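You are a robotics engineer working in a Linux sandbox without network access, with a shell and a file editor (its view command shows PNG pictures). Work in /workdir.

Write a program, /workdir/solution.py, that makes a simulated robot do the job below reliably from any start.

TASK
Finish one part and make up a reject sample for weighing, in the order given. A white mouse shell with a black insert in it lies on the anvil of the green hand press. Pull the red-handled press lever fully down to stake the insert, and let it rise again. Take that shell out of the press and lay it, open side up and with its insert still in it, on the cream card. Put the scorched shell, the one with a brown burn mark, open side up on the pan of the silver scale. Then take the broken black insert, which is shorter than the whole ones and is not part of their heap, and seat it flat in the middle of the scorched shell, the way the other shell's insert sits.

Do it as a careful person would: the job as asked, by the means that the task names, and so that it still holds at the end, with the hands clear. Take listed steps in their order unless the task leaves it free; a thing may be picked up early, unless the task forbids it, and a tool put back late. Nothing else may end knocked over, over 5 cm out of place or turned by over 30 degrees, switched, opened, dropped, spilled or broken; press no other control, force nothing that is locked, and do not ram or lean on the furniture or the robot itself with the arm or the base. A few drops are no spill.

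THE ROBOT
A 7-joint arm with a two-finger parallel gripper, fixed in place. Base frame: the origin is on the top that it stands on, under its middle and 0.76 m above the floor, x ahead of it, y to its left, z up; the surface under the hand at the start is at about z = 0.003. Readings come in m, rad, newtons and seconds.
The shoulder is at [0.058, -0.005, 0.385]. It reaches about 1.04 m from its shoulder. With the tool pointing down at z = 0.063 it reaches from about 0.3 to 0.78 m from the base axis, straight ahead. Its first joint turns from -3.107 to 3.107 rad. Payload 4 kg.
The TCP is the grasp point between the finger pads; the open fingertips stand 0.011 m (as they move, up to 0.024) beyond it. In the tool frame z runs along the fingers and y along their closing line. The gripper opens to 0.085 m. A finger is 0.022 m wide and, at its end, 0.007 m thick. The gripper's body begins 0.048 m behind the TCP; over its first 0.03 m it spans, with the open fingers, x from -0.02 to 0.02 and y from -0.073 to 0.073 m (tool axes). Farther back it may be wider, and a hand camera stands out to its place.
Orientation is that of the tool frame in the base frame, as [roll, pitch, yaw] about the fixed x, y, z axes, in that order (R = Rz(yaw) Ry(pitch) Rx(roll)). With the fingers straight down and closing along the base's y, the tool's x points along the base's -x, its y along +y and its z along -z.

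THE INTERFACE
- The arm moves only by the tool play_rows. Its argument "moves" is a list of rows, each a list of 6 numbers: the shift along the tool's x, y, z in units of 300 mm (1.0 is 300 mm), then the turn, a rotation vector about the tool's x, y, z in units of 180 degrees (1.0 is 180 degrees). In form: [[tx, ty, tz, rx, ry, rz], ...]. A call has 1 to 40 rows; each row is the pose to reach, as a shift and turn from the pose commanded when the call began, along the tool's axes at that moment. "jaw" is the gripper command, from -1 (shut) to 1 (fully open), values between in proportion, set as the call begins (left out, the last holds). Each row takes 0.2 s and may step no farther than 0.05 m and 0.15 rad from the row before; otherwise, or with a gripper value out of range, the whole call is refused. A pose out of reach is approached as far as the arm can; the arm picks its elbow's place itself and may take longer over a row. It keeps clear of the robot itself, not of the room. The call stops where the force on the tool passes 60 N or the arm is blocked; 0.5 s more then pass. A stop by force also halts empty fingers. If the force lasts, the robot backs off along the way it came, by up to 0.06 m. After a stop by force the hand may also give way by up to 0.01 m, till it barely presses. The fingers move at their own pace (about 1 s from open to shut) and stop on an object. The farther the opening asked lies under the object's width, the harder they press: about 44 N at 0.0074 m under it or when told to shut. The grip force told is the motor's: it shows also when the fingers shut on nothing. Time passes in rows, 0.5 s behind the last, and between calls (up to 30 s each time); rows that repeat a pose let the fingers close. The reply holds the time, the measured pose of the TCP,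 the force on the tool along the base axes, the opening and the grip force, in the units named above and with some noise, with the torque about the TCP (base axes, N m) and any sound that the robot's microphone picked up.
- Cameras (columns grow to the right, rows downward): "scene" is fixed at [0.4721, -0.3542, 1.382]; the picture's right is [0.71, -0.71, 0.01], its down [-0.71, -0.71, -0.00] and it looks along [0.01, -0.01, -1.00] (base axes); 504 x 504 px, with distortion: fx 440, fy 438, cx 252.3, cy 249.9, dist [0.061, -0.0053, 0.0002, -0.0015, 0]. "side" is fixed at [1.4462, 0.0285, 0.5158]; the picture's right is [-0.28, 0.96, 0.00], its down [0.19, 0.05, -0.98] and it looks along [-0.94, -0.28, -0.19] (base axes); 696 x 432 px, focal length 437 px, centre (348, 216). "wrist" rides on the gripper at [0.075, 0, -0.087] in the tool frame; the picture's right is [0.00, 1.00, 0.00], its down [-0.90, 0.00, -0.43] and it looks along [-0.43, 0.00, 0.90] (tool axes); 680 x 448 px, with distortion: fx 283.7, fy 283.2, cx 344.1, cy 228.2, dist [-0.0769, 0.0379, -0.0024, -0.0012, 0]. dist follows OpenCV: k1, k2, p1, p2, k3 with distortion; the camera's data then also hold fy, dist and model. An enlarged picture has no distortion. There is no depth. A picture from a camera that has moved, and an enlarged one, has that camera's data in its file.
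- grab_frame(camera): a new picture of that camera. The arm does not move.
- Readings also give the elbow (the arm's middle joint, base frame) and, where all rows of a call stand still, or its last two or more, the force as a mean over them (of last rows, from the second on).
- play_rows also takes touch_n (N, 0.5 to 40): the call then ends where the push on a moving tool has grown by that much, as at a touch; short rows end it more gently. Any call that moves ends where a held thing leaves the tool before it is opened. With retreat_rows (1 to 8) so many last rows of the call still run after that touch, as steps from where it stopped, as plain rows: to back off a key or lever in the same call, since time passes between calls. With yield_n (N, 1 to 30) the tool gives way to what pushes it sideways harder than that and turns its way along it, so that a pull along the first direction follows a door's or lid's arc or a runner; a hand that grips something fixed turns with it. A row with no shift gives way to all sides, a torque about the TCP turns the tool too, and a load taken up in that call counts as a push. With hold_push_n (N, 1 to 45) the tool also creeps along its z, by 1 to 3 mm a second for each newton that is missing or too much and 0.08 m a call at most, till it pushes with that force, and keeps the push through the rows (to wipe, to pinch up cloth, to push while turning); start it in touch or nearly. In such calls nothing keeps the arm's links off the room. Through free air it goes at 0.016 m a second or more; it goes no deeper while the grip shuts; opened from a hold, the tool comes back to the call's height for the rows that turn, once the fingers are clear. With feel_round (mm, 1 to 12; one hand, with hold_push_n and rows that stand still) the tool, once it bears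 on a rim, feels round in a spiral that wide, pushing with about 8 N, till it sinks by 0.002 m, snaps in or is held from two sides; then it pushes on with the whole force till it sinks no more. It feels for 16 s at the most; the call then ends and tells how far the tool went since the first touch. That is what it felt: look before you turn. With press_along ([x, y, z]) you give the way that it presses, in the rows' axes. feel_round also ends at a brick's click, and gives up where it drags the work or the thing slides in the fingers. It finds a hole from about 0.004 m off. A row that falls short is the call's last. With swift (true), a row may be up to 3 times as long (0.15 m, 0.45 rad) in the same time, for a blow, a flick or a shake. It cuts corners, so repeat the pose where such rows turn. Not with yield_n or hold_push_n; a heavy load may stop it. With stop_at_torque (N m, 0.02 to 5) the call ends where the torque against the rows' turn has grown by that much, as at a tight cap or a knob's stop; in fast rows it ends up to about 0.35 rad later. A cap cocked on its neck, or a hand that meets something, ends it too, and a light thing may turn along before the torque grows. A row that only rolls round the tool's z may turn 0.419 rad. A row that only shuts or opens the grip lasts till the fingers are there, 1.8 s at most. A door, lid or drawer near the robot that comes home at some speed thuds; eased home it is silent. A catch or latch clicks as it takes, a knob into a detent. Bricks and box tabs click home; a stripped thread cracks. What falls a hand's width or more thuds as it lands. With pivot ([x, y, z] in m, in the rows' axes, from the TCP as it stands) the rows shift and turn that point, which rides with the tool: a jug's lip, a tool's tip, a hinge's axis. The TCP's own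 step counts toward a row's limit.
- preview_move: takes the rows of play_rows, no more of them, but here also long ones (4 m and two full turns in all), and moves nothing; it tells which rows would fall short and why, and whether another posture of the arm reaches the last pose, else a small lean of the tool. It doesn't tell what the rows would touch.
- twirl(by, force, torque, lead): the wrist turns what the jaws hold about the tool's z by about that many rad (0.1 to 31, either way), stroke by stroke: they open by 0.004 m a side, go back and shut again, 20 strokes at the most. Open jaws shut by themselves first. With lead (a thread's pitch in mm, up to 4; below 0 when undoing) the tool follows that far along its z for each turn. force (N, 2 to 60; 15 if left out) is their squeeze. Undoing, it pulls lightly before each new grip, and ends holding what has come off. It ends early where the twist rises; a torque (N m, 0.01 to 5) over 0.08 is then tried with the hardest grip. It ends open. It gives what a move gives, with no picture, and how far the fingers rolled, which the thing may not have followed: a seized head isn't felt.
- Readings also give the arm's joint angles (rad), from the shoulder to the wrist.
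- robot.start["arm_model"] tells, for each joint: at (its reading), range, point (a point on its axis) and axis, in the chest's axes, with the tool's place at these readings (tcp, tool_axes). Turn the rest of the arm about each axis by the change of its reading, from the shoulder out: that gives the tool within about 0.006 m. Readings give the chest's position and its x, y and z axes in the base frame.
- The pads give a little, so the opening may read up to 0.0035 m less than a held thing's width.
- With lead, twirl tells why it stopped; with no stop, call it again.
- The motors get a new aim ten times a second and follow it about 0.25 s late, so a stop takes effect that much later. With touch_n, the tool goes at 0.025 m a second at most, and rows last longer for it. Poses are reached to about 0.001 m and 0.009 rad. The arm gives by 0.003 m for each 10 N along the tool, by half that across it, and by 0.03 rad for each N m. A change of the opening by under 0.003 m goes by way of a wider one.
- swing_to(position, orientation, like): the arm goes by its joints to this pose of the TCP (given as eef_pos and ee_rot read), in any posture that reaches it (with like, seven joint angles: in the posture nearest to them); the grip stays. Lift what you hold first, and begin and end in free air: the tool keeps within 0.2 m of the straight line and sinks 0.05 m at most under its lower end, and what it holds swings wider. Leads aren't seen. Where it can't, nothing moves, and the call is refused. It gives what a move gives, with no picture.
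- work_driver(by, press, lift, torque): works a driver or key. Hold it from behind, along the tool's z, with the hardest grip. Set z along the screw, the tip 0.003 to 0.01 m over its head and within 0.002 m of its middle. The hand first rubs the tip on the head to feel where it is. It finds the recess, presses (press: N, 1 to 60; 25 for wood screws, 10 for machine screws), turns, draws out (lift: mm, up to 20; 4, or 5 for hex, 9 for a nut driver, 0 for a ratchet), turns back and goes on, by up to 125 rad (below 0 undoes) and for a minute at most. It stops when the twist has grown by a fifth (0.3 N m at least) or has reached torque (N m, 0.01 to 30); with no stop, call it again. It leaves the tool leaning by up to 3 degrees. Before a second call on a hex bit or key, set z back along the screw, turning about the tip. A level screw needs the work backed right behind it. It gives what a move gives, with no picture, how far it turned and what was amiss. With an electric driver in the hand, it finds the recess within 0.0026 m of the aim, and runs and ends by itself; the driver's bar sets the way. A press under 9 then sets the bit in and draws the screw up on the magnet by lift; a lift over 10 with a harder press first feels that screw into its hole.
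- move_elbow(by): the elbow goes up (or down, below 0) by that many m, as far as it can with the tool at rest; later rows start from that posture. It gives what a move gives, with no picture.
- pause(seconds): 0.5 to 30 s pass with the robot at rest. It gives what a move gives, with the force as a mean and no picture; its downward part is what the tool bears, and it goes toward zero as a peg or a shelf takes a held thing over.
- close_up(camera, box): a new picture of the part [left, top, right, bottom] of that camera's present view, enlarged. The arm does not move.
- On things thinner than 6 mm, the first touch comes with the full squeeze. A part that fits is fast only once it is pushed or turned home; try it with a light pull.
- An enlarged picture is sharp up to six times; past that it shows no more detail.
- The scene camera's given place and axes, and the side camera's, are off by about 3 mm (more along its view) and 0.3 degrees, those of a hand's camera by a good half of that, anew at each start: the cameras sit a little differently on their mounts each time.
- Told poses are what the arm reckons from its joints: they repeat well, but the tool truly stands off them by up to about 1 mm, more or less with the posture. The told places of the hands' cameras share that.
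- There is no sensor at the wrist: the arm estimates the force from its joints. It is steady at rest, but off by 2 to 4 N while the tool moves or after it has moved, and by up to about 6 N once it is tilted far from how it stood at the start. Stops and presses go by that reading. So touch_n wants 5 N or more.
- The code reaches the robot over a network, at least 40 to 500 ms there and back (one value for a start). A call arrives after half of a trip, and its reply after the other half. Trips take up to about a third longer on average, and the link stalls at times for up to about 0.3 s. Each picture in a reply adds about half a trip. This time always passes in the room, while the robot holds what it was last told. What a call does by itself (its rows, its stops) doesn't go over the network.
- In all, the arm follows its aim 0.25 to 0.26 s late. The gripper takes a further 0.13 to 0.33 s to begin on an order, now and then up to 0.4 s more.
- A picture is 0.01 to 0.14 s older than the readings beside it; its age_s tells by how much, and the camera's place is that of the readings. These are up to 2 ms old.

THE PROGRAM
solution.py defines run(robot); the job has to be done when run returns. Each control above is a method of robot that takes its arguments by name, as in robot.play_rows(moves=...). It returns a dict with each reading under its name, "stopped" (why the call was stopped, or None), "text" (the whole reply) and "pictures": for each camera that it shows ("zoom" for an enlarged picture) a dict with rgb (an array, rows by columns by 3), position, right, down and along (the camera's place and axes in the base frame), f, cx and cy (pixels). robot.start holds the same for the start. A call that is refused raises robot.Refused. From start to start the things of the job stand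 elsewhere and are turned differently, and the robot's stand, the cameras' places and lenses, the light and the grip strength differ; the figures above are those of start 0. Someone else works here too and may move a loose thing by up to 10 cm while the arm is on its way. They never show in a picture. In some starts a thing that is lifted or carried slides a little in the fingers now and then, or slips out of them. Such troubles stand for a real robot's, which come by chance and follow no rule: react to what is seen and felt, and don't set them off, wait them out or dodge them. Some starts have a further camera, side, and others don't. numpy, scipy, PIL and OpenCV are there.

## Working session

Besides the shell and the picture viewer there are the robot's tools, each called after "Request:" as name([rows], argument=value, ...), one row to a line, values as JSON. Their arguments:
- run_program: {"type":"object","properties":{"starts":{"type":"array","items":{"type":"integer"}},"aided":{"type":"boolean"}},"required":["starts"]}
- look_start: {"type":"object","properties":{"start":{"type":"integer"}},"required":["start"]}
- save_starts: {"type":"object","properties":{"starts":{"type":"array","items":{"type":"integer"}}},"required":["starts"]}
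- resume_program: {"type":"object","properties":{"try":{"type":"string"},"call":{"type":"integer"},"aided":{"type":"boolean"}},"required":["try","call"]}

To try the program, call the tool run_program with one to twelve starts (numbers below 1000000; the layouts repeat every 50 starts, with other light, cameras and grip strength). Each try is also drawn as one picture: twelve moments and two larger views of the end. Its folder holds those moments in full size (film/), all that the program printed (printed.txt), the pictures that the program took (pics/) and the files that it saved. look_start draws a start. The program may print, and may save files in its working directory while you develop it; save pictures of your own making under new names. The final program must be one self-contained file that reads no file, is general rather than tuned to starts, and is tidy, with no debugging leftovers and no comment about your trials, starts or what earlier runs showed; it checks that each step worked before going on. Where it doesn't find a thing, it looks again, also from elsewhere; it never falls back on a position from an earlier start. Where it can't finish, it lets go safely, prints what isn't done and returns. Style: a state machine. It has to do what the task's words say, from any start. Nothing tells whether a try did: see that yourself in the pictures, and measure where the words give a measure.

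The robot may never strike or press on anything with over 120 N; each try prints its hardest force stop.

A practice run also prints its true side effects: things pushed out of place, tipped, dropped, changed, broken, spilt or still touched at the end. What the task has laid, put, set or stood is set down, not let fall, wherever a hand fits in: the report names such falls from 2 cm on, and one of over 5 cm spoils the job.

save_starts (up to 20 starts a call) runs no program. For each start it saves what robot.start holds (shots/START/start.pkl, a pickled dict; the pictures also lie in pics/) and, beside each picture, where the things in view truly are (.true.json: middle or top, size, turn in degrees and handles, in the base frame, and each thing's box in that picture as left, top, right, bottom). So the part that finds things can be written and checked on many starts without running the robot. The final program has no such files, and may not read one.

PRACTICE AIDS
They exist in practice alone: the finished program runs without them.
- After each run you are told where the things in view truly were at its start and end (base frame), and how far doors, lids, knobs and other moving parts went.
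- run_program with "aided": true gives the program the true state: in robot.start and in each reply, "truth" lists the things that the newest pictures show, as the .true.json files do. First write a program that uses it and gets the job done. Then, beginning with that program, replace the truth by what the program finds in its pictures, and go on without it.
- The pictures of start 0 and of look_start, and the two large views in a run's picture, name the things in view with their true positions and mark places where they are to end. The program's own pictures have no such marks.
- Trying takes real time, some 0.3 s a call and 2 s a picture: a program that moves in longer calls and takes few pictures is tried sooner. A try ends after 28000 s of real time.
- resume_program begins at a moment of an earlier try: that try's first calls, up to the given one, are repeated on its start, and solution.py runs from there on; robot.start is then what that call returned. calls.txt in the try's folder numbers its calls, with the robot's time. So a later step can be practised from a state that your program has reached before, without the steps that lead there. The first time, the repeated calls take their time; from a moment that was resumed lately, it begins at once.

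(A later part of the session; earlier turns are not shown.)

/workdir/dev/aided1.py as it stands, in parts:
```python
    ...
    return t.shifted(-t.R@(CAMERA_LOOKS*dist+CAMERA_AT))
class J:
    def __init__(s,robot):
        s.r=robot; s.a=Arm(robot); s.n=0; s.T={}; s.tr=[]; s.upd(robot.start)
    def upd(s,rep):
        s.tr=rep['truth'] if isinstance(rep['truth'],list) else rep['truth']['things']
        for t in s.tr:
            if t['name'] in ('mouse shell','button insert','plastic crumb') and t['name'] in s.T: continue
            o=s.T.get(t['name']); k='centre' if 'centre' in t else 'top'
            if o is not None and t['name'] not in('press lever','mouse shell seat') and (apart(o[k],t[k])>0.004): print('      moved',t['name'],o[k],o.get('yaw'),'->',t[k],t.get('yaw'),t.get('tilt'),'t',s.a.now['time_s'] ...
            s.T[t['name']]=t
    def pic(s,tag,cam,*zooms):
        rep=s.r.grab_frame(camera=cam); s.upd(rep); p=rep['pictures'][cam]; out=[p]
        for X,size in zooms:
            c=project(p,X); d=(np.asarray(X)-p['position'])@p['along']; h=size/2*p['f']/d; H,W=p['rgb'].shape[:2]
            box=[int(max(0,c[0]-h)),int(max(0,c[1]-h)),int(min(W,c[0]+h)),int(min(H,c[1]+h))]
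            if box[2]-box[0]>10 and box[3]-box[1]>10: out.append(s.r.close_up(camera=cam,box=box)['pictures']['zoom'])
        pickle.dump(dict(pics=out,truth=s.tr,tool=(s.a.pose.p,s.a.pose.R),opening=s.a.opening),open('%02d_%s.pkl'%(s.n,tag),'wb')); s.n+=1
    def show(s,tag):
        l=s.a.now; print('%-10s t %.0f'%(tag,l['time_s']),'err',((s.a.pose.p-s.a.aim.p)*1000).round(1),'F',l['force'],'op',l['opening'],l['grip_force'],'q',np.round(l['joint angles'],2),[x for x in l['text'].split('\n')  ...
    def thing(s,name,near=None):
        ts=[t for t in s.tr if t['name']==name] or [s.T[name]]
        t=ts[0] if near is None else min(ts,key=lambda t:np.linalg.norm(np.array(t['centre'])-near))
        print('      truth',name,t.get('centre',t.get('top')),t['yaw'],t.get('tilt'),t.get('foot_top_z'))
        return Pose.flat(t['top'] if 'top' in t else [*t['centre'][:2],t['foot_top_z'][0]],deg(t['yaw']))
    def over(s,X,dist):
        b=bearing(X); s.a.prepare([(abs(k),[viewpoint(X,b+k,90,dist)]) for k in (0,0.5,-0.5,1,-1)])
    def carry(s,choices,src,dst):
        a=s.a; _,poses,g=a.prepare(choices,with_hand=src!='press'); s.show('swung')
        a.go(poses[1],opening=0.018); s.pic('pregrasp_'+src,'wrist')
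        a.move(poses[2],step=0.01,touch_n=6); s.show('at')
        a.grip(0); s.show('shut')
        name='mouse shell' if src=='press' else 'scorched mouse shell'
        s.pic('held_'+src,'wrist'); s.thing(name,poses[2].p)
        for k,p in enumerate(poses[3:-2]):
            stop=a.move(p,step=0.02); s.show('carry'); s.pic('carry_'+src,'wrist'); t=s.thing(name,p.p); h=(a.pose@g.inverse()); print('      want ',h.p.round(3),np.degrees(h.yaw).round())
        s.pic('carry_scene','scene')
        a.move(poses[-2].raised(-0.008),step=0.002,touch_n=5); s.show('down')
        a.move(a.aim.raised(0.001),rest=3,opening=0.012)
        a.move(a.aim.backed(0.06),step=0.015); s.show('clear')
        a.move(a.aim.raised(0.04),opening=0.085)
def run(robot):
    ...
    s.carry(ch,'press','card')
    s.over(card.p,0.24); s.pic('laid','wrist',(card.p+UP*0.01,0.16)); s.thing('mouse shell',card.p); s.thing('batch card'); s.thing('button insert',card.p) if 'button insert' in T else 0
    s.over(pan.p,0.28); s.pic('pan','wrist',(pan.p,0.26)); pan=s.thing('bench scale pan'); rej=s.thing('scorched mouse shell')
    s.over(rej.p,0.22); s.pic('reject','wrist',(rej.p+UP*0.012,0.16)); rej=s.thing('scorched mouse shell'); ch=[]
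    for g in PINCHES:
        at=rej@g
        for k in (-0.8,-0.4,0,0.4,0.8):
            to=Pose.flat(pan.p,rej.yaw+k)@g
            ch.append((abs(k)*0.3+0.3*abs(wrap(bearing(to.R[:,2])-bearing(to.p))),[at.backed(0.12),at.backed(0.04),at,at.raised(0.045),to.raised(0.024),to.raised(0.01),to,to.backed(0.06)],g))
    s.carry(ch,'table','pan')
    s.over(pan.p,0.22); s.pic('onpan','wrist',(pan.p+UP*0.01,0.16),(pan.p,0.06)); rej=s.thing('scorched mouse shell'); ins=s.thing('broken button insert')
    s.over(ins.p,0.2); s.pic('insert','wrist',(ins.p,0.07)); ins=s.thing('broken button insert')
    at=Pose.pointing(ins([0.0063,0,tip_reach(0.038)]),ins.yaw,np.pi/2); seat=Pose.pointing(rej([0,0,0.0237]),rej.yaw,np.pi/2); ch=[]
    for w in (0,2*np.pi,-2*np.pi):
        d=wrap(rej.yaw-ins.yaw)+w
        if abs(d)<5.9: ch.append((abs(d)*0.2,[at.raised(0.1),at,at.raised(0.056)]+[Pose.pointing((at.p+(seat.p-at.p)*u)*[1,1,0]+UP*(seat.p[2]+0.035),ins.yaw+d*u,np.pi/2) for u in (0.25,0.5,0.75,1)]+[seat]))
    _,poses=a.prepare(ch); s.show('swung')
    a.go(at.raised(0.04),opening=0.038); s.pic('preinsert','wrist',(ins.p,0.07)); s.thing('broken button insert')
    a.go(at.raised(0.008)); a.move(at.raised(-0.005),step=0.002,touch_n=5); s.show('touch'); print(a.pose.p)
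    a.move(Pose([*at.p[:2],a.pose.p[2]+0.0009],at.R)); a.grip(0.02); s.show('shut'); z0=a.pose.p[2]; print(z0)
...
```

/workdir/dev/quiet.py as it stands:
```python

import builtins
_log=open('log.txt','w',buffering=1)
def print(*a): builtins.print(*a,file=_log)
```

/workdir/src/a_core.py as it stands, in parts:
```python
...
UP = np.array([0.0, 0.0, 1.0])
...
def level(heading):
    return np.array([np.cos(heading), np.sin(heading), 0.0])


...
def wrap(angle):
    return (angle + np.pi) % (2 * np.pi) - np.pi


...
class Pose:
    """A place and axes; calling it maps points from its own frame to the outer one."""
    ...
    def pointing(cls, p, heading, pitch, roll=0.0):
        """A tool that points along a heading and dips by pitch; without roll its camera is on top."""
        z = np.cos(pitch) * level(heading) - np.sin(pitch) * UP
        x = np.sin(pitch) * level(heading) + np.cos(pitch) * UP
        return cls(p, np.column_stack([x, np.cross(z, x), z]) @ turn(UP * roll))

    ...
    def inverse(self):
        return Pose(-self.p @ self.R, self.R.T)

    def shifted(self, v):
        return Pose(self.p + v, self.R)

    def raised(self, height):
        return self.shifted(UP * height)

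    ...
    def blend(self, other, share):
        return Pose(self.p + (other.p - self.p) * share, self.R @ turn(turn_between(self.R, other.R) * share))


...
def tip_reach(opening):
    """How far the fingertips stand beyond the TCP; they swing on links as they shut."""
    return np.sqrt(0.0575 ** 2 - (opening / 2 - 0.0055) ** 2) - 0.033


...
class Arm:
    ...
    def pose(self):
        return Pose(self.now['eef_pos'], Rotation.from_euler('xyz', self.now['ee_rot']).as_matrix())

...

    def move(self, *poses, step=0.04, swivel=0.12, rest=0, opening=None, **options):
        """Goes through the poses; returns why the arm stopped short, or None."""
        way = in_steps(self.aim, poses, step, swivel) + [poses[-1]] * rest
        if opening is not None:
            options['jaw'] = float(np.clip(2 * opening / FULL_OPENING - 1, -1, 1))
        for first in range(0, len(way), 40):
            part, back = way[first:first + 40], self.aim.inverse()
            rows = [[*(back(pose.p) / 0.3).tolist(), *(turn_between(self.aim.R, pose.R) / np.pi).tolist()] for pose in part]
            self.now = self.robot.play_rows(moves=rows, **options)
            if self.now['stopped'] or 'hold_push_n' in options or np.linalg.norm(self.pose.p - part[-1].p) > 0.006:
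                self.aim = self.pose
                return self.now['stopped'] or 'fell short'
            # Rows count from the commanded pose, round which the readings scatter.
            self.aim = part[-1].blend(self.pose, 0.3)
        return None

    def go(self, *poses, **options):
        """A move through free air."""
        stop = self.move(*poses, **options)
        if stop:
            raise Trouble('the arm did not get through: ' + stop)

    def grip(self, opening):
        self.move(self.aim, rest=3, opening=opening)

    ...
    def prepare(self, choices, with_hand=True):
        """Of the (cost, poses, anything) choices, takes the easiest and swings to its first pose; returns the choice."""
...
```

Request:
resume_program(try="012_start2", call=87, aided=true)

```text
start 2: the program ran to its end; ended at 214 s after 49 calls; force stops 0; side effects: none; picture: runs/015_start2/film.png
truly, at the start (base frame, m): press lever middle [0.606, -0.625, 0.364], turned to -0.0 degrees (shut 0.0, open 110.0); mouse shell middle [0.537, -0.595, 0.129], turned -49.0 degrees; batch card middle [0.354, -0.452, 0.003], turned -45.0 degrees; scorched mouse shell middle [0.612, -0.132, 0.014], turned -63.0 degrees; bench scale pan top [0.494, -0.298, 0.021], turned -45.0 degrees; broken button insert middle [0.48, -0.092, 0.002], turned 130.0 degrees; mouse shell seat top [0.612, -0.132, 0.002], turned -63.0 degrees
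truly, at the end (base frame, m): press lever middle [0.606, -0.625, 0.364], turned to -0.0 degrees (shut 0.0, open 110.0); mouse shell middle [0.355, -0.45, 0.018], turned -45.0 degrees; batch card middle [0.354, -0.452, 0.003], turned -45.0 degrees; scorched mouse shell middle [0.493, -0.299, 0.035], turned -109.0 degrees; bench scale pan top [0.494, -0.298, 0.021], turned -45.0 degrees; broken button insert middle [0.592, -0.086, 0.002], turned 130.0 degrees; mouse shell seat top [0.493, -0.299, 0.023], turned -109.0 degrees; button insert middle [0.44, -0.159, 0.008], turned -137.0 degrees; button insert middle [0.435, -0.169, 0.011], turned 46.0 degrees; button insert middle [0.417, -0.142, 0.02], turned -2.0 degrees; button insert middle [0.412, -0.142, 0.015], turned -79.0 degrees; mouse shell middle [0.423, 0.015, 0.014], turned -152.0 degrees; button insert middle [0.399, -0.113, 0.013], turned 119.0 degrees; button insert middle [0.39, -0.1, 0.037], turned 37.0 degrees; button insert middle [0.412, -0.181, 0.016], turned -156.0 degrees; button insert middle [0.383, -0.098, 0.032], turned 26.0 degrees
truly, parts that move: press lever turns from 0 (shut) to 110 (open) degrees: -0 at the start, -0 to 105.3 on the way, -0 at the end; press ram slides from 0 (shut) to 31 (open) mm: 0 at the start, 0 to 29.3 on the way, 0 at the end; bench scale tare button slides from 0 (shut) to 2 (open) mm: -0 at the start, -0 to -0 on the way, -0 at the end
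shut 151.9 [ 0.4757 -0.0871  0.0238] 0.0275 27.9  (array([-6.6,  0.2, 19.8]), 130.0, 7)
end 156.0 [ 0.5486 -0.0872  0.0325] 0.0 21.5 stopped in row 3: the held thing left th (array([ 11.7, -12. ,  30.4]), 130.0, 0)
      truth broken button insert [0.532, -0.086, 0.002] 130.0 0 [0.0, 0.004]
shut 167.5 [ 0.5282 -0.0804  0.0242] 0.0272 27.3  (array([-6. , -0.1, 22.2]), 130.0, 0)
end 179.8 [ 0.5579 -0.0804  0.0326] 0.0272 27.0  (array([-6.9, -0.5, 21.6]), 130.0, 1)
      truth broken button insert [0.562, -0.086, 0.002] 130.0 0 [0.0, 0.004]
shut 192.1 [ 0.5583 -0.0814  0.0239] 0.0275 27.6  (array([-5.9, -0. , 21.9]), 130.0, 0)
end 203.8 [ 0.5892 -0.0819  0.0327] 0.0275 27.1  (array([-4.9, -0.4, 22.7]), 130.0, 0)
      truth broken button insert [0.592, -0.086, 0.002] 130.0 0 [0.0, 0.004]
```

```bash
cd /workdir/dev && python3 - <<'E'
s=open('../src/a_core.py').read()
s=s.replace("def move(self, *poses, step=0.04, swivel=0.12, rest=0, opening=None, **options):","def move(self, *poses, step=0.04, swivel=0.12, rest=0, opening=None, trust=0.3, **options):")
s=s.replace("self.aim = part[-1].blend(self.pose, 0.3)","self.aim = part[-1].blend(self.pose, trust)")
open('../src/a_core.py','w').write(s)
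s=open('aided1.py').read()
s=s[:s.index("    s.over(ins.p,0.2)")]
s=s.replace("at.raised(0.045),to.raised(0.024)","at.raised(0.032),to.raised(0.011)").replace("to.raised(0.01),to,","to.raised(0.008),to,")
s=s.replace("stop=a.move(p,step=0.02); s.show('carry');","stop=a.move(p,step=0.02); s.show('carry'); stop and builtins.print(src,k,stop[:60],a.pose.p);")
s=s.replace("print('      moved',","(builtins.print if a_free(s) else print)('      moved',")
s=s.replace("class J:","def a_free(s): return s.a.opening>0.035 and s.a.now['grip_force']<5\nclass J:")
s+='''    for attempt in range(3):
        s.over(ins.p,0.2); s.pic('insert','wrist',(ins.p,0.07)); ins=s.thing('broken button insert')
        at=Pose.pointing(ins([0.0063,0,tip_reach(0.038)]),ins.yaw,np.pi/2); seat=Pose.pointing(rej([0,0,0.0237]),rej.yaw,np.pi/2); ch=[]
        gate=pan([0,0.12,0])*[1,1,0]; edge=pan([0,0.085,0])*[1,1,0]
        for w in (0,2*np.pi,-2*np.pi):
            d=wrap(rej.yaw-ins.yaw)+w
            if abs(d)<5.9: ch.append((abs(d)*0.2,[at.raised(0.07).shifted(-level(ins.yaw)*0.075),at,at.raised(0.01)]+[Pose.pointing((at.p+(gate-at.p)*u)*[1,1,0]+UP*(at.p[2]+0.01),ins.yaw+d*u,np.pi/2) for u in (0.25,0.5,0.75,1)]+[Pose(gate+UP*(seat.p[2]+0.034),seat.R),seat.raised(0.034),seat]))
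        _,poses=a.prepare(ch); s.show('swung'); s.pic('insabove','wrist',(ins.p,0.06))
        a.go(at.raised(0.05),opening=0.038);s.pic('preinsert','wrist',(ins.p,0.06)); s.thing('broken button insert')
        a.go(at.raised(0.008)); a.move(at.raised(-0.005),step=0.002,touch_n=5); s.show('touch'); print(a.pose.p)
        a.move(Pose([*at.p[:2],a.pose.p[2]+0.0007],at.R)); s.pic('straddle','wrist',(ins.p,0.06)); a.grip(0.021); s.show('shut'); z0=a.pose.p[2]; print(z0)
        a.move(poses[2]); s.show('lift'); s.pic('inhand','wrist',(a.pose([0,0,0.022]),0.06)); s.thing('broken button insert'); print(a.pose.p)
        stop=a.move(*poses[3:-1],step=0.015); s.show('carried')
        if not stop: break
        s.pic('lost','wrist'); ins=s.thing('broken button insert'); builtins.print('lost at',a.pose.p.round(3),'from',at.p.round(3),'->',ins.p,s.T['broken button insert']['tilt'])
        a.move(a.aim.raised(0.06),opening=0.085)
    seat=Pose.pointing(rej([0,0,z0]),rej.yaw,np.pi/2)
    a.move(seat.raised(0.034).shifted(-level(rej.yaw)*0.07)); s.pic('pinsabove','wrist',(rej([0,0.011,0.005]),0.03),(rej.p+UP*0.01,0.15),(a.pose([0,0,0.022]),0.06)); s.thing('scorched mouse shell')
    a.move(seat.raised(0.034).shifted(-level(rej.yaw)*0.016)); s.pic('pins','wrist',(rej([0,0.011,0.005]),0.03),(a.pose([0,0,0.022]),0.06)); i2=s.thing('broken button insert'); rej=s.thing('scorched mouse shell'); print(a.pose.p)
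    for dx,dy in ((0,0),(1,0),(-1,0),(0,1),(0,-1),(1,1),(-1,-1),(1,-1),(-1,1)):
        t=Pose.pointing(rej([dx*0.0009,dy*0.0009,z0]),rej.yaw,np.pi/2)
        for k in range(4):
            a.move(t.raised(0.014),t.raised(0.0092),step=0.0016,trust=0); e=a.pose.p-t.raised(0.0092).p; print('   servo',(e*1000).round(1))
            if np.hypot(*e[:2])<0.00025: break
            a.aim=a.aim.shifted(e*[1,1,0.5])
        a.move(t,step=0.0016,touch_n=5); h=a.pose.p[2]-t.p[2]; print('probe',dx,dy,(rej.inverse()(a.pose.p)*1000).round(1),round(h*1000,1))
        if h<0.0059: break
    s.pic('seating','wrist',(a.pose([0,0,0.022]),0.06))
    a.grip(a.opening+0.005); s.pic('released','wrist',(a.pose([0,0,0.022]),0.06)); s.thing('broken button insert')
    a.move(a.aim.raised(0.04),step=0.01); a.move(seat.raised(0.04).shifted(-level(rej.yaw)*0.07),opening=0.085); s.pic('seatedabove','wrist',(rej.p,0.06))
    s.over(pan.p,0.2); s.pic('seated','wrist',(pan.p+UP*0.01,0.16),(pan.p,0.07)); s.thing('broken button insert'); s.thing('scorched mouse shell')
    builtins.print('probes',(dx,dy),'tilt',s.T['broken button insert']['tilt'])
    a.move(a.aim.raised(0.1))
'''
open('aided2.py','w').write(s)
E
cat ../src/a_core.py quiet.py aided2.py > ../solution.py
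```

```text
(no output)
```

Request:
run_program(starts=[5,6,8,9,10,12,13,14,15,16,17,18], aided=true)

```text
start 5: the program ran to its end; ended at 160 s after 122 calls; force stops 0; side effects: none; picture: runs/016_start5/film.png
truly, at the start (base frame, m): press lever middle [0.571, -0.59, 0.364], turned to -0.0 degrees (shut 0.0, open 110.0); mouse shell middle [0.501, -0.559, 0.129], turned -49.0 degrees; batch card middle [0.318, -0.417, 0.003], turned -45.0 degrees; scorched mouse shell middle [0.594, -0.141, 0.014], turned -45.0 degrees; bench scale pan top [0.458, -0.263, 0.021], turned -45.0 degrees; broken button insert middle [0.528, -0.043, 0.002], turned 20.0 degrees; mouse shell seat top [0.594, -0.141, 0.002], turned -45.0 degrees
truly, at the end (base frame, m): press lever middle [0.571, -0.59, 0.364], turned to -0.0 degrees (shut 0.0, open 110.0); mouse shell middle [0.318, -0.418, 0.018], turned -46.0 degrees; batch card middle [0.318, -0.417, 0.003], turned -45.0 degrees; scorched mouse shell middle [0.456, -0.267, 0.035], turned -45.0 degrees; bench scale pan top [0.458, -0.263, 0.021], turned -45.0 degrees; broken button insert middle [0.503, 0.007, 0.002], turned 12.0 degrees; mouse shell seat top [0.456, -0.267, 0.023], turned -45.0 degrees; bench scale middle [0.446, -0.276, 0.012], turned -45.0 degrees; button insert middle [0.309, -0.201, 0.03], turned -126.0 degrees; button insert middle [0.304, -0.188, 0.034], turned -145.0 degrees; bench scale tare button middle [0.424, -0.375, 0.022], slid to -0.0 (shut 0.0, open 0.002); button insert middle [0.377, -0.145, 0.016], turned -156.0 degrees; button insert middle [0.362, -0.159, 0.01], turned 80.0 degrees; button insert middle [0.313, -0.188, 0.023], turned -120.0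 degrees; button insert middle [0.321, -0.199, 0.015], turned -115.0 degrees; button insert middle [0.318, -0.182, 0.02], turned -11.0 degrees
truly, parts that move: press lever turns from 0 (shut) to 110 (open) degrees: -0 at the start, -0 to 105.2 on the way, -0 at the end; press ram slides from 0 (shut) to 31 (open) mm: 0 at the start, 0 to 29.3 on the way, 0 at the end; bench scale tare button slides from 0 (shut) to 2 (open) mm: -0 at the start, -0 to -0 on the way, -0 at the end
      moved broken button insert [0.528, -0.043, 0.002] 20.0 -> [0.503, 0.007, 0.002] 12.0 0 t 128.8
probes (0, 0) tilt 0

start 6: the program ran to its end; ended at 172 s after 125 calls; force stops 0; side effects: none; picture: runs/016_start6/film.png
truly, at the start (base frame, m): press lever middle [0.606, -0.625, 0.364], turned to -0.0 degrees (shut 0.0, open 110.0); mouse shell middle [0.537, -0.595, 0.129], turned -49.0 degrees; batch card middle [0.354, -0.452, 0.003], turned -45.0 degrees; scorched mouse shell middle [0.602, -0.088, 0.014], turned -18.0 degrees; bench scale pan top [0.494, -0.298, 0.021], turned -45.0 degrees; broken button insert middle [0.491, 0.105, 0.002], turned -43.0 degrees; mouse shell seat top [0.602, -0.088, 0.002], turned -18.0 degrees
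truly, at the end (base frame, m): press lever middle [0.606, -0.625, 0.364], turned to -0.0 degrees (shut 0.0, open 110.0); mouse shell middle [0.354, -0.452, 0.018], turned -45.0 degrees; batch card middle [0.354, -0.452, 0.003], turned -45.0 degrees; scorched mouse shell middle [0.494, -0.301, 0.035], turned -17.0 degrees; bench scale pan top [0.494, -0.298, 0.021], turned -45.0 degrees; broken button insert middle [0.488, -0.299, 0.025], turned -16.0 degrees; mouse shell seat top [0.494, -0.301, 0.023], turned -17.0 degrees; bench scale middle [0.481, -0.311, 0.012], turned -45.0 degrees; button insert middle [0.345, -0.236, 0.03], turned -126.0 degrees; button insert middle [0.34, -0.224, 0.034], turned -145.0 degrees; button insert middle [0.412, -0.181, 0.016], turned -156.0 degrees; bench scale tare button middle [0.459, -0.411, 0.022], slid to -0.0 (shut 0.0, open 0.002); button insert middle [0.398, -0.195, 0.01], turned 80.0 degrees; button insert middle [0.349, -0.224, 0.023], turned -120.0 degrees; button insert middle [0.357, -0.234, 0.015], turned -115.0 degrees; button insert middle [0.354, -0.217, 0.02], turned -11.0 degrees
truly, parts that move: press lever turns from 0 (shut) to 110 (open) degrees: -0 at the start, -0 to 105.3 on the way, -0 at the end; press ram slides from 0 (shut) to 31 (open) mm: 0 at the start, 0 to 29.3 on the way, 0 at the end; bench scale tare button slides from 0 (shut) to 2 (open) mm: -0 at the start, -0 to -0 on the way, -0 at the end
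probes (0, 0) tilt 0

start 8: the program ran to its end; ended at 199 s after 126 calls; force stops 0; side effects: none; picture: runs/016_start8/film.png
truly, at the start (base frame, m): press lever middle [0.642, -0.661, 0.364], turned to -0.0 degrees (shut 0.0, open 110.0); mouse shell middle [0.572, -0.63, 0.129], turned -49.0 degrees; batch card middle [0.389, -0.488, 0.003], turned -45.0 degrees; scorched mouse shell middle [0.665, -0.212, 0.014], turned -45.0 degrees; bench scale pan top [0.529, -0.334, 0.021], turned -45.0 degrees; broken button insert middle [0.561, -0.13, 0.002], turned 86.0 degrees; mouse shell seat top [0.665, -0.212, 0.002], turned -45.0 degrees
truly, at the end (base frame, m): press lever middle [0.642, -0.661, 0.364], turned to -0.0 degrees (shut 0.0, open 110.0); mouse shell middle [0.39, -0.487, 0.018], turned -45.0 degrees; batch card middle [0.389, -0.488, 0.003], turned -45.0 degrees; scorched mouse shell middle [0.526, -0.335, 0.035], turned -68.0 degrees; bench scale pan top [0.529, -0.334, 0.021], turned -45.0 degrees; broken button insert middle [0.608, -0.216, 0.002], turned 81.0 degrees; mouse shell seat top [0.526, -0.335, 0.023], turned -68.0 degrees; bench scale middle [0.516, -0.346, 0.012], turned -45.0 degrees; button insert middle [0.38, -0.272, 0.03], turned -126.0 degrees; button insert middle [0.375, -0.259, 0.034], turned -145.0 degrees; button insert middle [0.447, -0.216, 0.016], turned -156.0 degrees; bench scale tare button middle [0.494, -0.446, 0.022], slid to -0.0 (shut 0.0, open 0.002); button insert middle [0.433, -0.23, 0.01], turned 80.0 degrees; button insert middle [0.384, -0.259, 0.023], turned -120.0 degrees; button insert middle [0.392, -0.27, 0.015], turned -115.0 degrees; button insert middle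 [0.471, -0.205, 0.011], turned 46.0 degrees
truly, parts that move: press lever turns from 0 (shut) to 110 (open) degrees: -0 at the start, -0 to 105.2 on the way, -0 at the end; press ram slides from 0 (shut) to 31 (open) mm: 0 at the start, 0 to 29.3 on the way, 0 at the end; bench scale tare button slides from 0 (shut) to 2 (open) mm: -0 at the start, -0 to -0 on the way, -0 at the end
      moved broken button insert [0.561, -0.13, 0.002] 86.0 -> [0.608, -0.216, 0.002] 81.0 0 t 148.1
      moved scorched mouse shell [0.53, -0.335, 0.035] -68.0 -> [0.526, -0.335, 0.035] -68.0 0 t 188.0
probes (0, 0) tilt 0

start 9: the program ran to its end; ended at 217 s after 145 calls; force stops 0; side effects: none; picture: runs/016_start9/film.png
truly, at the start (base frame, m): press lever middle [0.642, -0.661, 0.364], turned to -0.0 degrees (shut 0.0, open 110.0); mouse shell middle [0.572, -0.63, 0.129], turned -49.0 degrees; batch card middle [0.389, -0.488, 0.003], turned -45.0 degrees; scorched mouse shell middle [0.609, -0.193, 0.014], turned -43.0 degrees; bench scale pan top [0.529, -0.334, 0.021], turned -45.0 degrees; broken button insert middle [0.637, -0.107, 0.002], turned -99.0 degrees; mouse shell seat top [0.609, -0.193, 0.002], turned -43.0 degrees
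truly, at the end (base frame, m): press lever middle [0.642, -0.661, 0.364], turned to -0.0 degrees (shut 0.0, open 110.0); mouse shell middle [0.389, -0.488, 0.018], turned -46.0 degrees; batch card middle [0.389, -0.488, 0.003], turned -45.0 degrees; scorched mouse shell middle [0.526, -0.337, 0.035], turned -66.0 degrees; bench scale pan top [0.529, -0.334, 0.021], turned -45.0 degrees; broken button insert middle [0.697, -0.272, 0.002], turned -74.0 degrees; mouse shell seat top [0.526, -0.337, 0.023], turned -66.0 degrees; bench scale middle [0.516, -0.346, 0.012], turned -45.0 degrees; button insert middle [0.38, -0.272, 0.03], turned -126.0 degrees; button insert middle [0.375, -0.259, 0.034], turned -145.0 degrees; button insert middle [0.447, -0.216, 0.016], turned -156.0 degrees; bench scale tare button middle [0.494, -0.446, 0.022], slid to -0.0 (shut 0.0, open 0.002); button insert middle [0.433, -0.23, 0.01], turned 80.0 degrees; button insert middle [0.384, -0.259, 0.023], turned -120.0 degrees; button insert middle [0.392, -0.27, 0.015], turned -115.0 degrees; button insert middle [0.389, -0.252, 0.02], turned -11.0 degrees
truly, parts that move: press lever turns from 0 (shut) to 110 (open) degrees: -0 at the start, -0 to 105.1 on the way, -0 at the end; press ram slides from 0 (shut) to 31 (open) mm: 0 at the start, 0 to 29.2 on the way, 0 at the end; bench scale tare button slides from 0 (shut) to 2 (open) mm: -0 at the start, -0 to -0 on the way, -0 at the end
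lost at [ 0.612 -0.252  0.079] from [ 0.636 -0.113  0.023] -> [ 0.614 -0.238  0.   ] 0
      moved broken button insert [0.614, -0.238, 0.002] -68.0 -> [0.697, -0.272, 0.002] -74.0 0 t 174.9
probes (0, 0) tilt 0

start 10: the program ran to its end; ended at 231 s after 153 calls; force stops 0; side effects: none; picture: runs/016_start10/film.png
truly, at the start (base frame, m): press lever middle [0.606, -0.626, 0.364], turned to -0.0 degrees (shut 0.0, open 110.0); mouse shell middle [0.536, -0.595, 0.129], turned -49.0 degrees; batch card middle [0.354, -0.453, 0.003], turned -45.0 degrees; scorched mouse shell middle [0.58, -0.099, 0.014], turned -131.0 degrees; bench scale pan top [0.494, -0.298, 0.021], turned -45.0 degrees; broken button insert middle [0.498, -0.066, 0.002], turned -141.0 degrees; mouse shell seat top [0.58, -0.099, 0.002], turned -131.0 degrees
truly, at the end (base frame, m): press lever middle [0.606, -0.626, 0.364], turned to -0.0 degrees (shut 0.0, open 110.0); mouse shell middle [0.355, -0.452, 0.018], turned -46.0 degrees; batch card middle [0.354, -0.453, 0.003], turned -45.0 degrees; scorched mouse shell middle [0.493, -0.297, 0.035], turned -132.0 degrees; bench scale pan top [0.494, -0.298, 0.021], turned -45.0 degrees; broken button insert middle [0.498, -0.293, 0.025], turned -132.0 degrees; mouse shell seat top [0.493, -0.297, 0.023], turned -132.0 degrees; bench scale middle [0.481, -0.311, 0.012], turned -45.0 degrees; button insert middle [0.345, -0.236, 0.03], turned -126.0 degrees; button insert middle [0.34, -0.224, 0.034], turned -145.0 degrees; button insert middle [0.412, -0.181, 0.016], turned -156.0 degrees; bench scale tare button middle [0.459, -0.411, 0.022], slid to -0.0 (shut 0.0, open 0.002); button insert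 middle [0.397, -0.195, 0.01], turned 80.0 degrees; button insert middle [0.349, -0.224, 0.023], turned -121.0 degrees; button insert middle [0.357, -0.235, 0.015], turned -115.0 degrees; button insert middle [0.435, -0.17, 0.011], turned 46.0 degrees
truly, parts that move: press lever turns from 0 (shut) to 110 (open) degrees: -0 at the start, -0 to 105 on the way, -0 at the end; press ram slides from 0 (shut) to 31 (open) mm: 0 at the start, 0 to 29.2 on the way, 0 at the end; bench scale tare button slides from 0 (shut) to 2 (open) mm: -0 at the start, -0 to -0 on the way, -0 at the end
lost at [ 0.549 -0.165  0.033] from [ 0.493 -0.07   0.023] -> [ 0.518 -0.104  0.   ] 0
probes (-1, 0) tilt 0

start 12: the program ran to its end; ended at 183 s after 127 calls; force stops 0; side effects: none; picture: runs/016_start12/film.png
truly, at the start (base frame, m): press lever middle [0.642, -0.661, 0.364], turned to -0.0 degrees (shut 0.0, open 110.0); mouse shell middle [0.572, -0.63, 0.129], turned -49.0 degrees; batch card middle [0.367, -0.453, 0.003], turned 132.0 degrees; scorched mouse shell middle [0.656, -0.235, 0.014], turned 144.0 degrees; bench scale pan top [0.529, -0.334, 0.021], turned -45.0 degrees; broken button insert middle [0.585, 0.038, 0.002], turned -127.0 degrees; mouse shell seat top [0.656, -0.235, 0.002], turned 144.0 degrees
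truly, at the end (base frame, m): press lever middle [0.642, -0.661, 0.364], turned to -0.0 degrees (shut 0.0, open 110.0); mouse shell middle [0.368, -0.452, 0.018], turned -48.0 degrees; batch card middle [0.367, -0.453, 0.003], turned 132.0 degrees; scorched mouse shell middle [0.53, -0.335, 0.035], turned 120.0 degrees; bench scale pan top [0.529, -0.334, 0.021], turned -45.0 degrees; broken button insert middle [0.533, -0.341, 0.025], turned 120.0 degrees; mouse shell seat top [0.53, -0.335, 0.023], turned 120.0 degrees; bench scale middle [0.516, -0.346, 0.012], turned -45.0 degrees; button insert middle [0.38, -0.272, 0.03], turned -126.0 degrees; button insert middle [0.375, -0.259, 0.034], turned -145.0 degrees; button insert middle [0.447, -0.216, 0.016], turned -156.0 degrees; bench scale tare button middle [0.494, -0.446, 0.022], slid to -0.0 (shut 0.0, open 0.002); button insert middle [0.433, -0.23, 0.01], turned 80.0 degrees; button insert middle [0.384, -0.259, 0.023], turned -120.0 degrees; button insert middle [0.392, -0.27, 0.015], turned -115.0 degrees; button insert middle [0.471, -0.205, 0.011], turned 46.0 degrees
truly, parts that move: press lever turns from 0 (shut) to 110 (open) degrees: -0 at the start, -0 to 105.3 on the way, -0 at the end; press ram slides from 0 (shut) to 31 (open) mm: 0 at the start, 0 to 29.3 on the way, 0 at the end; bench scale tare button slides from 0 (shut) to 2 (open) mm: -0 at the start, -0 to -0 on the way, -0 at the end
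probes (0, 0) tilt 0

start 13: the program ran to its end; ended at 251 s after 170 calls; force stops 0; side effects: none; picture: runs/016_start13/film.png
truly, at the start (base frame, m): press lever middle [0.606, -0.625, 0.364], turned to -0.0 degrees (shut 0.0, open 110.0); mouse shell middle [0.537, -0.595, 0.129], turned -49.0 degrees; batch card middle [0.354, -0.452, 0.003], turned -45.0 degrees; scorched mouse shell middle [0.598, -0.043, 0.014], turned -69.0 degrees; bench scale pan top [0.494, -0.298, 0.021], turned -45.0 degrees; broken button insert middle [0.538, 0.063, 0.002], turned -97.0 degrees; mouse shell seat top [0.598, -0.043, 0.002], turned -69.0 degrees
truly, at the end (base frame, m): press lever middle [0.606, -0.625, 0.364], turned to -0.0 degrees (shut 0.0, open 110.0); mouse shell middle [0.355, -0.453, 0.018], turned -45.0 degrees; batch card middle [0.354, -0.452, 0.003], turned -45.0 degrees; scorched mouse shell middle [0.494, -0.298, 0.035], turned -115.0 degrees; bench scale pan top [0.494, -0.298, 0.021], turned -45.0 degrees; broken button insert middle [0.497, -0.293, 0.027], turned -115.0 degrees; mouse shell seat top [0.494, -0.298, 0.023], turned -115.0 degrees; bench scale middle [0.481, -0.311, 0.012], turned -45.0 degrees; button insert middle [0.345, -0.236, 0.03], turned -126.0 degrees; button insert middle [0.34, -0.224, 0.034], turned -145.0 degrees; button insert middle [0.412, -0.181, 0.016], turned -156.0 degrees; bench scale tare button middle [0.459, -0.411, 0.022], slid to -0.0 (shut 0.0, open 0.002); button insert middle [0.398, -0.195, 0.01], turned 80.0 degrees; button insert middle [0.349, -0.224, 0.023], turned -120.0 degrees; button insert middle [0.357, -0.234, 0.015], turned -115.0 degrees; button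 insert middle [0.435, -0.169, 0.011], turned 46.0 degrees
truly, parts that move: press lever turns from 0 (shut) to 110 (open) degrees: -0 at the start, -0 to 105.3 on the way, -0 at the end; press ram slides from 0 (shut) to 31 (open) mm: 0 at the start, 0 to 29.3 on the way, 0 at the end; bench scale tare button slides from 0 (shut) to 2 (open) mm: -0 at the start, -0 to -0 on the way, -0 at the end
lost at [ 0.565 -0.127  0.033] from [0.537 0.057 0.023] -> [ 0.558 -0.059  0.   ] 0
lost at [ 0.573 -0.219  0.079] from [ 0.556 -0.065  0.023] -> [ 0.601 -0.214  0.   ] 180
probes (0, 0) tilt 175

start 14: the program ran to its end; ended at 183 s after 134 calls; force stops 0; side effects: none; picture: runs/016_start14/film.png
truly, at the start (base frame, m): press lever middle [0.571, -0.59, 0.364], turned to -0.0 degrees (shut 0.0, open 110.0); mouse shell middle [0.501, -0.56, 0.129], turned -49.0 degrees; batch card middle [0.324, -0.4, 0.003], turned -52.0 degrees; scorched mouse shell middle [0.567, -0.059, 0.014], turned 96.0 degrees; bench scale pan top [0.458, -0.263, 0.021], turned -45.0 degrees; broken button insert middle [0.439, 0.167, 0.002], turned -44.0 degrees; mouse shell seat top [0.567, -0.059, 0.002], turned 96.0 degrees
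truly, at the end (base frame, m): press lever middle [0.571, -0.59, 0.364], turned to -0.0 degrees (shut 0.0, open 110.0); mouse shell middle [0.325, -0.4, 0.018], turned -53.0 degrees; batch card middle [0.324, -0.4, 0.003], turned -51.0 degrees; scorched mouse shell middle [0.458, -0.263, 0.035], turned 50.0 degrees; bench scale pan top [0.458, -0.263, 0.021], turned -45.0 degrees; broken button insert middle [0.454, -0.268, 0.025], turned 50.0 degrees; mouse shell seat top [0.458, -0.263, 0.023], turned 50.0 degrees; bench scale middle [0.445, -0.276, 0.012], turned -45.0 degrees; button insert middle [0.309, -0.201, 0.03], turned -126.0 degrees; button insert middle [0.304, -0.189, 0.034], turned -145.0 degrees; button insert middle [0.377, -0.146, 0.016], turned -156.0 degrees; bench scale tare button middle [0.424, -0.375, 0.022], slid to -0.0 (shut 0.0, open 0.002); button insert middle [0.362, -0.159, 0.01], turned 80.0 degrees; button insert middle [0.313, -0.189, 0.023], turned -121.0 degrees; button insert middle [0.321, -0.199, 0.015], turned -115.0 degrees; button insert middle [0.318, -0.182, 0.02], turned -11.0 degrees
truly, parts that move: press lever turns from 0 (shut) to 110 (open) degrees: -0 at the start, -0 to 105.3 on the way, -0 at the end; press ram slides from 0 (shut) to 31 (open) mm: 0 at the start, 0 to 29.3 on the way, 0 at the end; bench scale tare button slides from 0 (shut) to 2 (open) mm: -0 at the start, -0 to -0 on the way, -0 at the end; tally counter key slides from 0 (shut) to 7 (open) mm: -0 at the start, -0 to -0 on the way, -0 at the end; tally counter zeroing knob turns from 0 (shut) to 36000 (open) degrees: 0 at the start, 0 to 0 on the way, 0 at the end
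probes (-1, 0) tilt 0

start 15: the program ran to its end; ended at 225 s after 134 calls; force stops 0; side effects: none; picture: runs/016_start15/film.png
truly, at the start (base frame, m): press lever middle [0.642, -0.661, 0.364], turned to -0.0 degrees (shut 0.0, open 110.0); mouse shell middle [0.572, -0.63, 0.129], turned -49.0 degrees; batch card middle [0.389, -0.488, 0.003], turned -45.0 degrees; scorched mouse shell middle [0.625, -0.188, 0.014], turned -139.0 degrees; bench scale pan top [0.529, -0.334, 0.021], turned -45.0 degrees; broken button insert middle [0.586, -0.07, 0.002], turned -73.0 degrees; mouse shell seat top [0.625, -0.188, 0.002], turned -139.0 degrees
truly, at the end (base frame, m): press lever middle [0.642, -0.661, 0.364], turned to -0.0 degrees (shut 0.0, open 110.0); mouse shell middle [0.39, -0.488, 0.018], turned -45.0 degrees; batch card middle [0.389, -0.488, 0.003], turned -45.0 degrees; scorched mouse shell middle [0.683, -0.265, 0.014], turned -113.0 degrees; bench scale pan top [0.529, -0.334, 0.021], turned -45.0 degrees; broken button insert middle [0.681, -0.256, 0.006], turned -117.0 degrees; mouse shell seat top [0.683, -0.265, 0.002], turned -113.0 degrees; bench scale middle [0.516, -0.346, 0.012], turned -45.0 degrees; button insert middle [0.38, -0.272, 0.03], turned -126.0 degrees; button insert middle [0.375, -0.259, 0.034], turned -145.0 degrees; button insert middle [0.447, -0.216, 0.016], turned -156.0 degrees; bench scale tare button middle [0.494, -0.446, 0.022], slid to -0.0 (shut 0.0, open 0.002); button insert middle [0.433, -0.23, 0.01], turned 80.0 degrees; button insert middle [0.384, -0.259, 0.023], turned -120.0 degrees; button insert middle [0.392, -0.27, 0.015], turned -115.0 degrees; button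 insert middle [0.471, -0.205, 0.011], turned 46.0 degrees
truly, parts that move: press lever turns from 0 (shut) to 110 (open) degrees: -0 at the start, -0 to 105.1 on the way, -0 at the end; press ram slides from 0 (shut) to 31 (open) mm: 0 at the start, 0 to 29.2 on the way, 0 at the end; bench scale tare button slides from 0 (shut) to 2 (open) mm: -0 at the start, -0 to -0 on the way, -0 at the end
table 1 stopped in row 1: the held thing left the tool; the commande [ 0.5642 -0.2052  0.0665]
probes (0, 1) tilt 7

start 16: the program ran to its end; ended at 257 s after 169 calls; force stops 0; side effects: none; picture: runs/016_start16/film.png
truly, at the start (base frame, m): press lever middle [0.606, -0.626, 0.364], turned to -0.0 degrees (shut 0.0, open 110.0); mouse shell middle [0.536, -0.595, 0.129], turned -49.0 degrees; batch card middle [0.33, -0.426, 0.003], turned -32.0 degrees; scorched mouse shell middle [0.612, -0.163, 0.014], turned 96.0 degrees; bench scale pan top [0.494, -0.298, 0.021], turned -45.0 degrees; broken button insert middle [0.508, -0.086, 0.002], turned 20.0 degrees; mouse shell seat top [0.612, -0.163, 0.002], turned 96.0 degrees
truly, at the end (base frame, m): press lever middle [0.606, -0.626, 0.364], turned to -0.0 degrees (shut 0.0, open 110.0); mouse shell middle [0.33, -0.424, 0.018], turned -31.0 degrees; batch card middle [0.331, -0.427, 0.003], turned -32.0 degrees; scorched mouse shell middle [0.547, -0.235, 0.035], turned 26.0 degrees; bench scale pan top [0.494, -0.298, 0.021], turned -45.0 degrees; broken button insert middle [0.568, -0.227, 0.027], turned 53.0 degrees; mouse shell seat top [0.547, -0.235, 0.023], turned 26.0 degrees; bench scale middle [0.481, -0.311, 0.012], turned -45.0 degrees; button insert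 middle [0.345, -0.236, 0.03], turned -126.0 degrees; button insert middle [0.34, -0.224, 0.034], turned -145.0 degrees; button insert middle [0.412, -0.181, 0.016], turned -156.0 degrees; bench scale tare button middle [0.459, -0.411, 0.022], slid to -0.0 (shut 0.0, open 0.002); button insert middle [0.397, -0.195, 0.01], turned 80.0 degrees; button insert middle [0.349, -0.224, 0.023], turned -121.0 degrees; button insert middle [0.357, -0.235, 0.015], turned -115.0 degrees; button insert middle [0.435, -0.17, 0.011], turned 46.0 degrees
truly, parts that move: press lever turns from 0 (shut) to 110 (open) degrees: -0 at the start, -0 to 105.3 on the way, -0 at the end; press ram slides from 0 (shut) to 31 (open) mm: 0 at the start, 0 to 29.3 on the way, 0 at the end; bench scale tare button slides from 0 (shut) to 2 (open) mm: -0 at the start, -0 to -0 on the way, -0 at the end
lost at [ 0.514 -0.281  0.079] from [ 0.514 -0.084  0.023] -> [ 0.509 -0.29   0.01 ] 103
      moved broken button insert [0.509, -0.29, 0.035] 83.0 -> [0.502, -0.288, 0.027] 114.0 175 t 160.0
lost at [ 0.569 -0.221  0.056] from [ 0.499 -0.282  0.046] -> [ 0.561 -0.231  0.023] 173
      moved scorched mouse shell [0.542, -0.242, 0.035] 39.0 -> [0.549, -0.233, 0.038] 26.0 19 t 205.0
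      moved broken button insert [0.561, -0.231, 0.027] 67.0 -> [0.567, -0.229, 0.025] 54.0 168 t 205.0
probes (0, 0) tilt 173

start 17: the program ran to its end; ended at 178 s after 126 calls; force stops 0; side effects: none; picture: runs/016_start17/film.png
truly, at the start (base frame, m): press lever middle [0.606, -0.625, 0.364], turned to -0.0 degrees (shut 0.0, open 110.0); mouse shell middle [0.537, -0.595, 0.129], turned -49.0 degrees; batch card middle [0.354, -0.452, 0.003], turned -45.0 degrees; scorched mouse shell middle [0.622, -0.137, 0.014], turned -142.0 degrees; bench scale pan top [0.494, -0.298, 0.021], turned -45.0 degrees; broken button insert middle [0.528, -0.07, 0.002], turned 164.0 degrees; mouse shell seat top [0.622, -0.137, 0.002], turned -142.0 degrees
truly, at the end (base frame, m): press lever middle [0.606, -0.625, 0.364], turned to -0.0 degrees (shut 0.0, open 110.0); mouse shell middle [0.354, -0.45, 0.018], turned -45.0 degrees; batch card middle [0.354, -0.452, 0.003], turned -45.0 degrees; scorched mouse shell middle [0.496, -0.298, 0.035], turned -142.0 degrees; bench scale pan top [0.494, -0.298, 0.021], turned -45.0 degrees; broken button insert middle [0.501, -0.293, 0.025], turned -142.0 degrees; mouse shell seat top [0.496, -0.298, 0.023], turned -142.0 degrees; bench scale middle [0.481, -0.311, 0.012], turned -45.0 degrees; button insert middle [0.345, -0.236, 0.03], turned -126.0 degrees; button insert middle [0.34, -0.224, 0.034], turned -145.0 degrees; button insert middle [0.412, -0.181, 0.016], turned -156.0 degrees; bench scale tare button middle [0.459, -0.411, 0.022], slid to -0.0 (shut 0.0, open 0.002); button insert middle [0.398, -0.195, 0.01], turned 80.0 degrees; button insert middle [0.349, -0.224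, 0.023], turned -120.0 degrees; button insert middle [0.357, -0.234, 0.015], turned -115.0 degrees; button insert middle [0.354, -0.217, 0.02], turned -11.0 degrees
truly, parts that move: press lever turns from 0 (shut) to 110 (open) degrees: -0 at the start, -0 to 105.2 on the way, -0 at the end; press ram slides from 0 (shut) to 31 (open) mm: 0 at the start, 0 to 29.3 on the way, 0 at the end; bench scale tare button slides from 0 (shut) to 2 (open) mm: -0 at the start, -0 to -0 on the way, -0 at the end
probes (0, 0) tilt 0

start 18: the program ran to its end; ended at 188 s after 126 calls; force stops 0; side effects: none; picture: runs/016_start18/film.png
truly, at the start (base frame, m): press lever middle [0.606, -0.625, 0.364], turned to -0.0 degrees (shut 0.0, open 110.0); mouse shell middle [0.537, -0.595, 0.129], turned -49.0 degrees; batch card middle [0.354, -0.452, 0.003], turned -45.0 degrees; scorched mouse shell middle [0.578, -0.075, 0.014], turned -105.0 degrees; bench scale pan top [0.494, -0.298, 0.021], turned -45.0 degrees; broken button insert middle [0.545, 0.073, 0.002], turned 115.0 degrees; mouse shell seat top [0.578, -0.075, 0.002], turned -105.0 degrees
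truly, at the end (base frame, m): press lever middle [0.606, -0.625, 0.364], turned to -0.0 degrees (shut 0.0, open 110.0); mouse shell middle [0.359, -0.46, 0.018], turned -51.0 degrees; batch card middle [0.358, -0.451, 0.003], turned -45.0 degrees; scorched mouse shell middle [0.495, -0.299, 0.035], turned -105.0 degrees; bench scale pan top [0.494, -0.298, 0.021], turned -45.0 degrees; broken button insert middle [0.563, -0.006, 0.002], turned 117.0 degrees; mouse shell seat top [0.495, -0.299, 0.023], turned -105.0 degrees; bench scale middle [0.481, -0.311, 0.012], turned -45.0 degrees; button insert middle [0.345, -0.236, 0.03], turned -126.0 degrees; button insert middle [0.34, -0.224, 0.034], turned -145.0 degrees; button insert middle [0.412, -0.181, 0.016], turned -156.0 degrees; bench scale tare button middle [0.459, -0.411, 0.022], slid to -0.0 (shut 0.0, open 0.002); button insert middle [0.398, -0.195, 0.01], turned 80.0 degrees; button insert middle [0.349, -0.224, 0.023], turned -120.0 degrees; button insert middle [0.357, -0.234, 0.015], turned -115.0 degrees; button insert middle [0.435, -0.169, 0.011], turned 46.0 degrees
truly, parts that move: press lever turns from 0 (shut) to 110 (open) degrees: -0 at the start, -0 to 105.3 on the way, -0 at the end; press ram slides from 0 (shut) to 31 (open) mm: 0 at the start, 0 to 29.3 on the way, 0 at the end; bench scale tare button slides from 0 (shut) to 2 (open) mm: -0 at the start, -0 to -0 on the way, -0 at the end
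      moved batch card [0.354, -0.452, 0.003] -45.0 -> [0.358, -0.451, 0.003] -45.0 0 t 84.8
      moved broken button insert [0.545, 0.073, 0.002] 115.0 -> [0.563, -0.006, 0.002] 117.0 0 t 142.2
probes (0, 0) tilt 0
```

```bash
cd /workdir; f(){ sed -n "$2" runs/016_start$1/log.txt | sed 's/; the commanded.*//; s/ err \[[^]]*\]//; s/ q \[[^]]*\]//; s/stopped in row//; s/the force on the tool changed by as much as was asked/touch/; s/broken button //; s/ mouse shell//' | cut -c1-130; }; echo 18; f 18 '/^shut/,/^clear/p' | head -19; echo 15; f 15 '/^shut/,/^clear/p' | sed -n 20,34p; for n in 5 9; do echo $n; grep -n -B3 -A1 'moved broken' runs/016_start$n/log.txt | cut -c1-110 | tail -6; done; echo 13;  f 13 '/^touch/,$p' | grep -v servo | head -32
```

```text
18
shut       t 65 F [-0.6, 1.0, 0.5] op 0.0024 15.4  
      truth [0.538, -0.595, 0.129] -50.0 0 [0.115, 0.144]
carry      t 66 F [-0.5, 1.1, -1.9] op 0.0024 15.7  
      truth [0.539, -0.595, 0.132] -50.0 0 [0.118, 0.147]
      want  [ 0.537 -0.595  0.118] -49.0
carry      t 68 F [-0.5, -0.3, -1.0] op 0.002 15.9  
      truth [0.449, -0.496, 0.127] -52.0 4 [0.108, 0.147]
      want  [ 0.445 -0.488  0.118] -49.0
carry      t 70 F [-0.1, 0.5, -0.7] op 0.002 16.0  
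      truth [0.357, -0.46, 0.06] -49.0 6 [0.041, 0.079]
      want  [ 0.354 -0.452  0.054] -45.0
carry      t 71 F [-1.6, 1.2, 2.2] op 0.002 15.7  
      truth [0.357, -0.46, 0.021] -49.0 6 [0.003, 0.04]
      want  [ 0.354 -0.452  0.015] -45.0
down       t 74 F [-0.4, -0.2, 0.3] op 0.002 16.3   7: touch
clear      t 77 F [0.2, 0.9, -1.5] op 0.012 0.0  
shut       t 103 F [0.3, 0.4, -0.9] op 0.0024 15.7  
      truth scorched [0.579, -0.076, 0.014] -106.0 0 [0.0, 0.029]
carry      t 104 F [-1.4, 1.1, -2.0] op 0.0024 16.2  
15
      truth scorched [0.629, -0.187, 0.014] -135.0 0 [0.0, 0.028]
      want  [ 0.625 -0.188  0.032] -139.0
carry      t 117 F [-1.4, -0.3, -1.0] op 0.0 28.0 [' 1: the held thing left the tool
      truth scorched [0.629, -0.187, 0.014] -135.0 0 [0.0, 0.028]
      want  [ 0.625 -0.189  0.033] -139.0
carry      t 120 F [-1.2, 0.6, 2.2] op 0.0 27.7  
      truth scorched [0.629, -0.187, 0.014] -135.0 0 [0.0, 0.028]
      want  [ 0.529 -0.334  0.028] -139.0
down       t 123 F [-0.2, 0.4, -0.5] op 0.0 28.0  
clear      t 126 F [0.7, 0.8, 0.1] op 0.012 0.1  
shut       t 158 F [-0.3, 0.3, -0.6] op 0.0276 22.9  
0.0234
lift       t 158 F [0.4, -0.2, -1.6] op 0.0276 22.9  
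      truth insert [0.586, -0.071, 0.012] -73.0 3 [0.009, 0.015]
[ 0.5878 -0.0762  0.0329]
5
9
68-      truth broken button insert [0.637, -0.107, 0.012] -99.0 1 [0.009, 0.014]
69-[ 0.635  -0.1128  0.0326]
70-carried    t 158 err [0. 0. 0.] F [-1.1, -0.3, -1.5] op 0.0209 0.0 q [-0.51  1.07 -0.16  1.2   0.19  0.88 -
71:      moved broken button insert [0.637, -0.107, 0.012] -99.0 -> [0.614, -0.238, 0.002] -68.0 0 t 157.6
72-      truth broken button insert [0.614, -0.238, 0.002] -68.0 0 [0.0, 0.004]
13
touch      t 150 F [-0.9, 1.6, 1.9] op 0.0382 0.4   7: touch
[0.5369 0.0564 0.0226]
shut       t 154 F [-0.4, 0.3, 0.3] op 0.0277 24.1  
0.0238
lift       t 155 F [-0.1, -0.1, -0.5] op 0.0277 23.8  
      truth insert [0.538, 0.063, 0.012] -97.0 1 [0.009, 0.014]
[0.5372 0.0572 0.0333]
carried    t 159 F [0.1, 1.8, 1.2] op 0.0215 0.1 [' 15: the held thing left the tool
      moved insert [0.538, 0.063, 0.012] -97.0 -> [0.558, -0.059, 0.002] -105.0 0 t 159.2
      truth insert [0.558, -0.059, 0.002] -105.0 0 [0.0, 0.004]
      truth insert [0.558, -0.059, 0.002] -105.0 0 [0.0, 0.004]
swung      t 174 F [0.1, 2.4, 0.8] op 0.085 0.2  
      truth insert [0.558, -0.059, 0.002] -105.0 0 [0.0, 0.004]
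touch      t 180 F [0.5, 0.6, 2.1] op 0.0378 0.1   7: touch
[ 0.5553 -0.0645  0.0224]
shut       t 183 F [-0.4, -0.2, 4.1] op 0.0277 24.2  
0.0239
lift       t 184 F [-0.2, 2.1, 0.7] op 0.0277 24.3  
      truth insert [0.559, -0.06, 0.011] -103.0 1 [0.009, 0.014]
[ 0.5571 -0.0654  0.0328]
carried    t 189 F [0.7, 0.9, -0.6] op 0.0203 0.0 [' 18: the held thing left the tool
      moved insert [0.559, -0.06, 0.011] -103.0 -> [0.601, -0.214, 0.002] -95.0 180 t 188.7
      truth insert [0.601, -0.214, 0.002] -95.0 180 [0.0, 0.004]
      truth insert [0.601, -0.214, 0.002] -95.0 180 [0.0, 0.004]
swung      t 205 F [-0.2, 0.9, 0.6] op 0.085 0.0  
      truth insert [0.601, -0.214, 0.002] -95.0 180 [0.0, 0.004]
touch      t 211 F [-1.8, 0.8, 1.9] op 0.0378 0.6   7: touch
[ 0.6006 -0.2202  0.0229]
shut       t 215 F [-0.3, 0.7, 0.6] op 0.0281 23.7  
0.0238
lift       t 216 F [0.1, 0.4, 0.5] op 0.0281 23.8  
      truth insert [0.601, -0.213, 0.012] -96.0 179 [0.009, 0.014]
```

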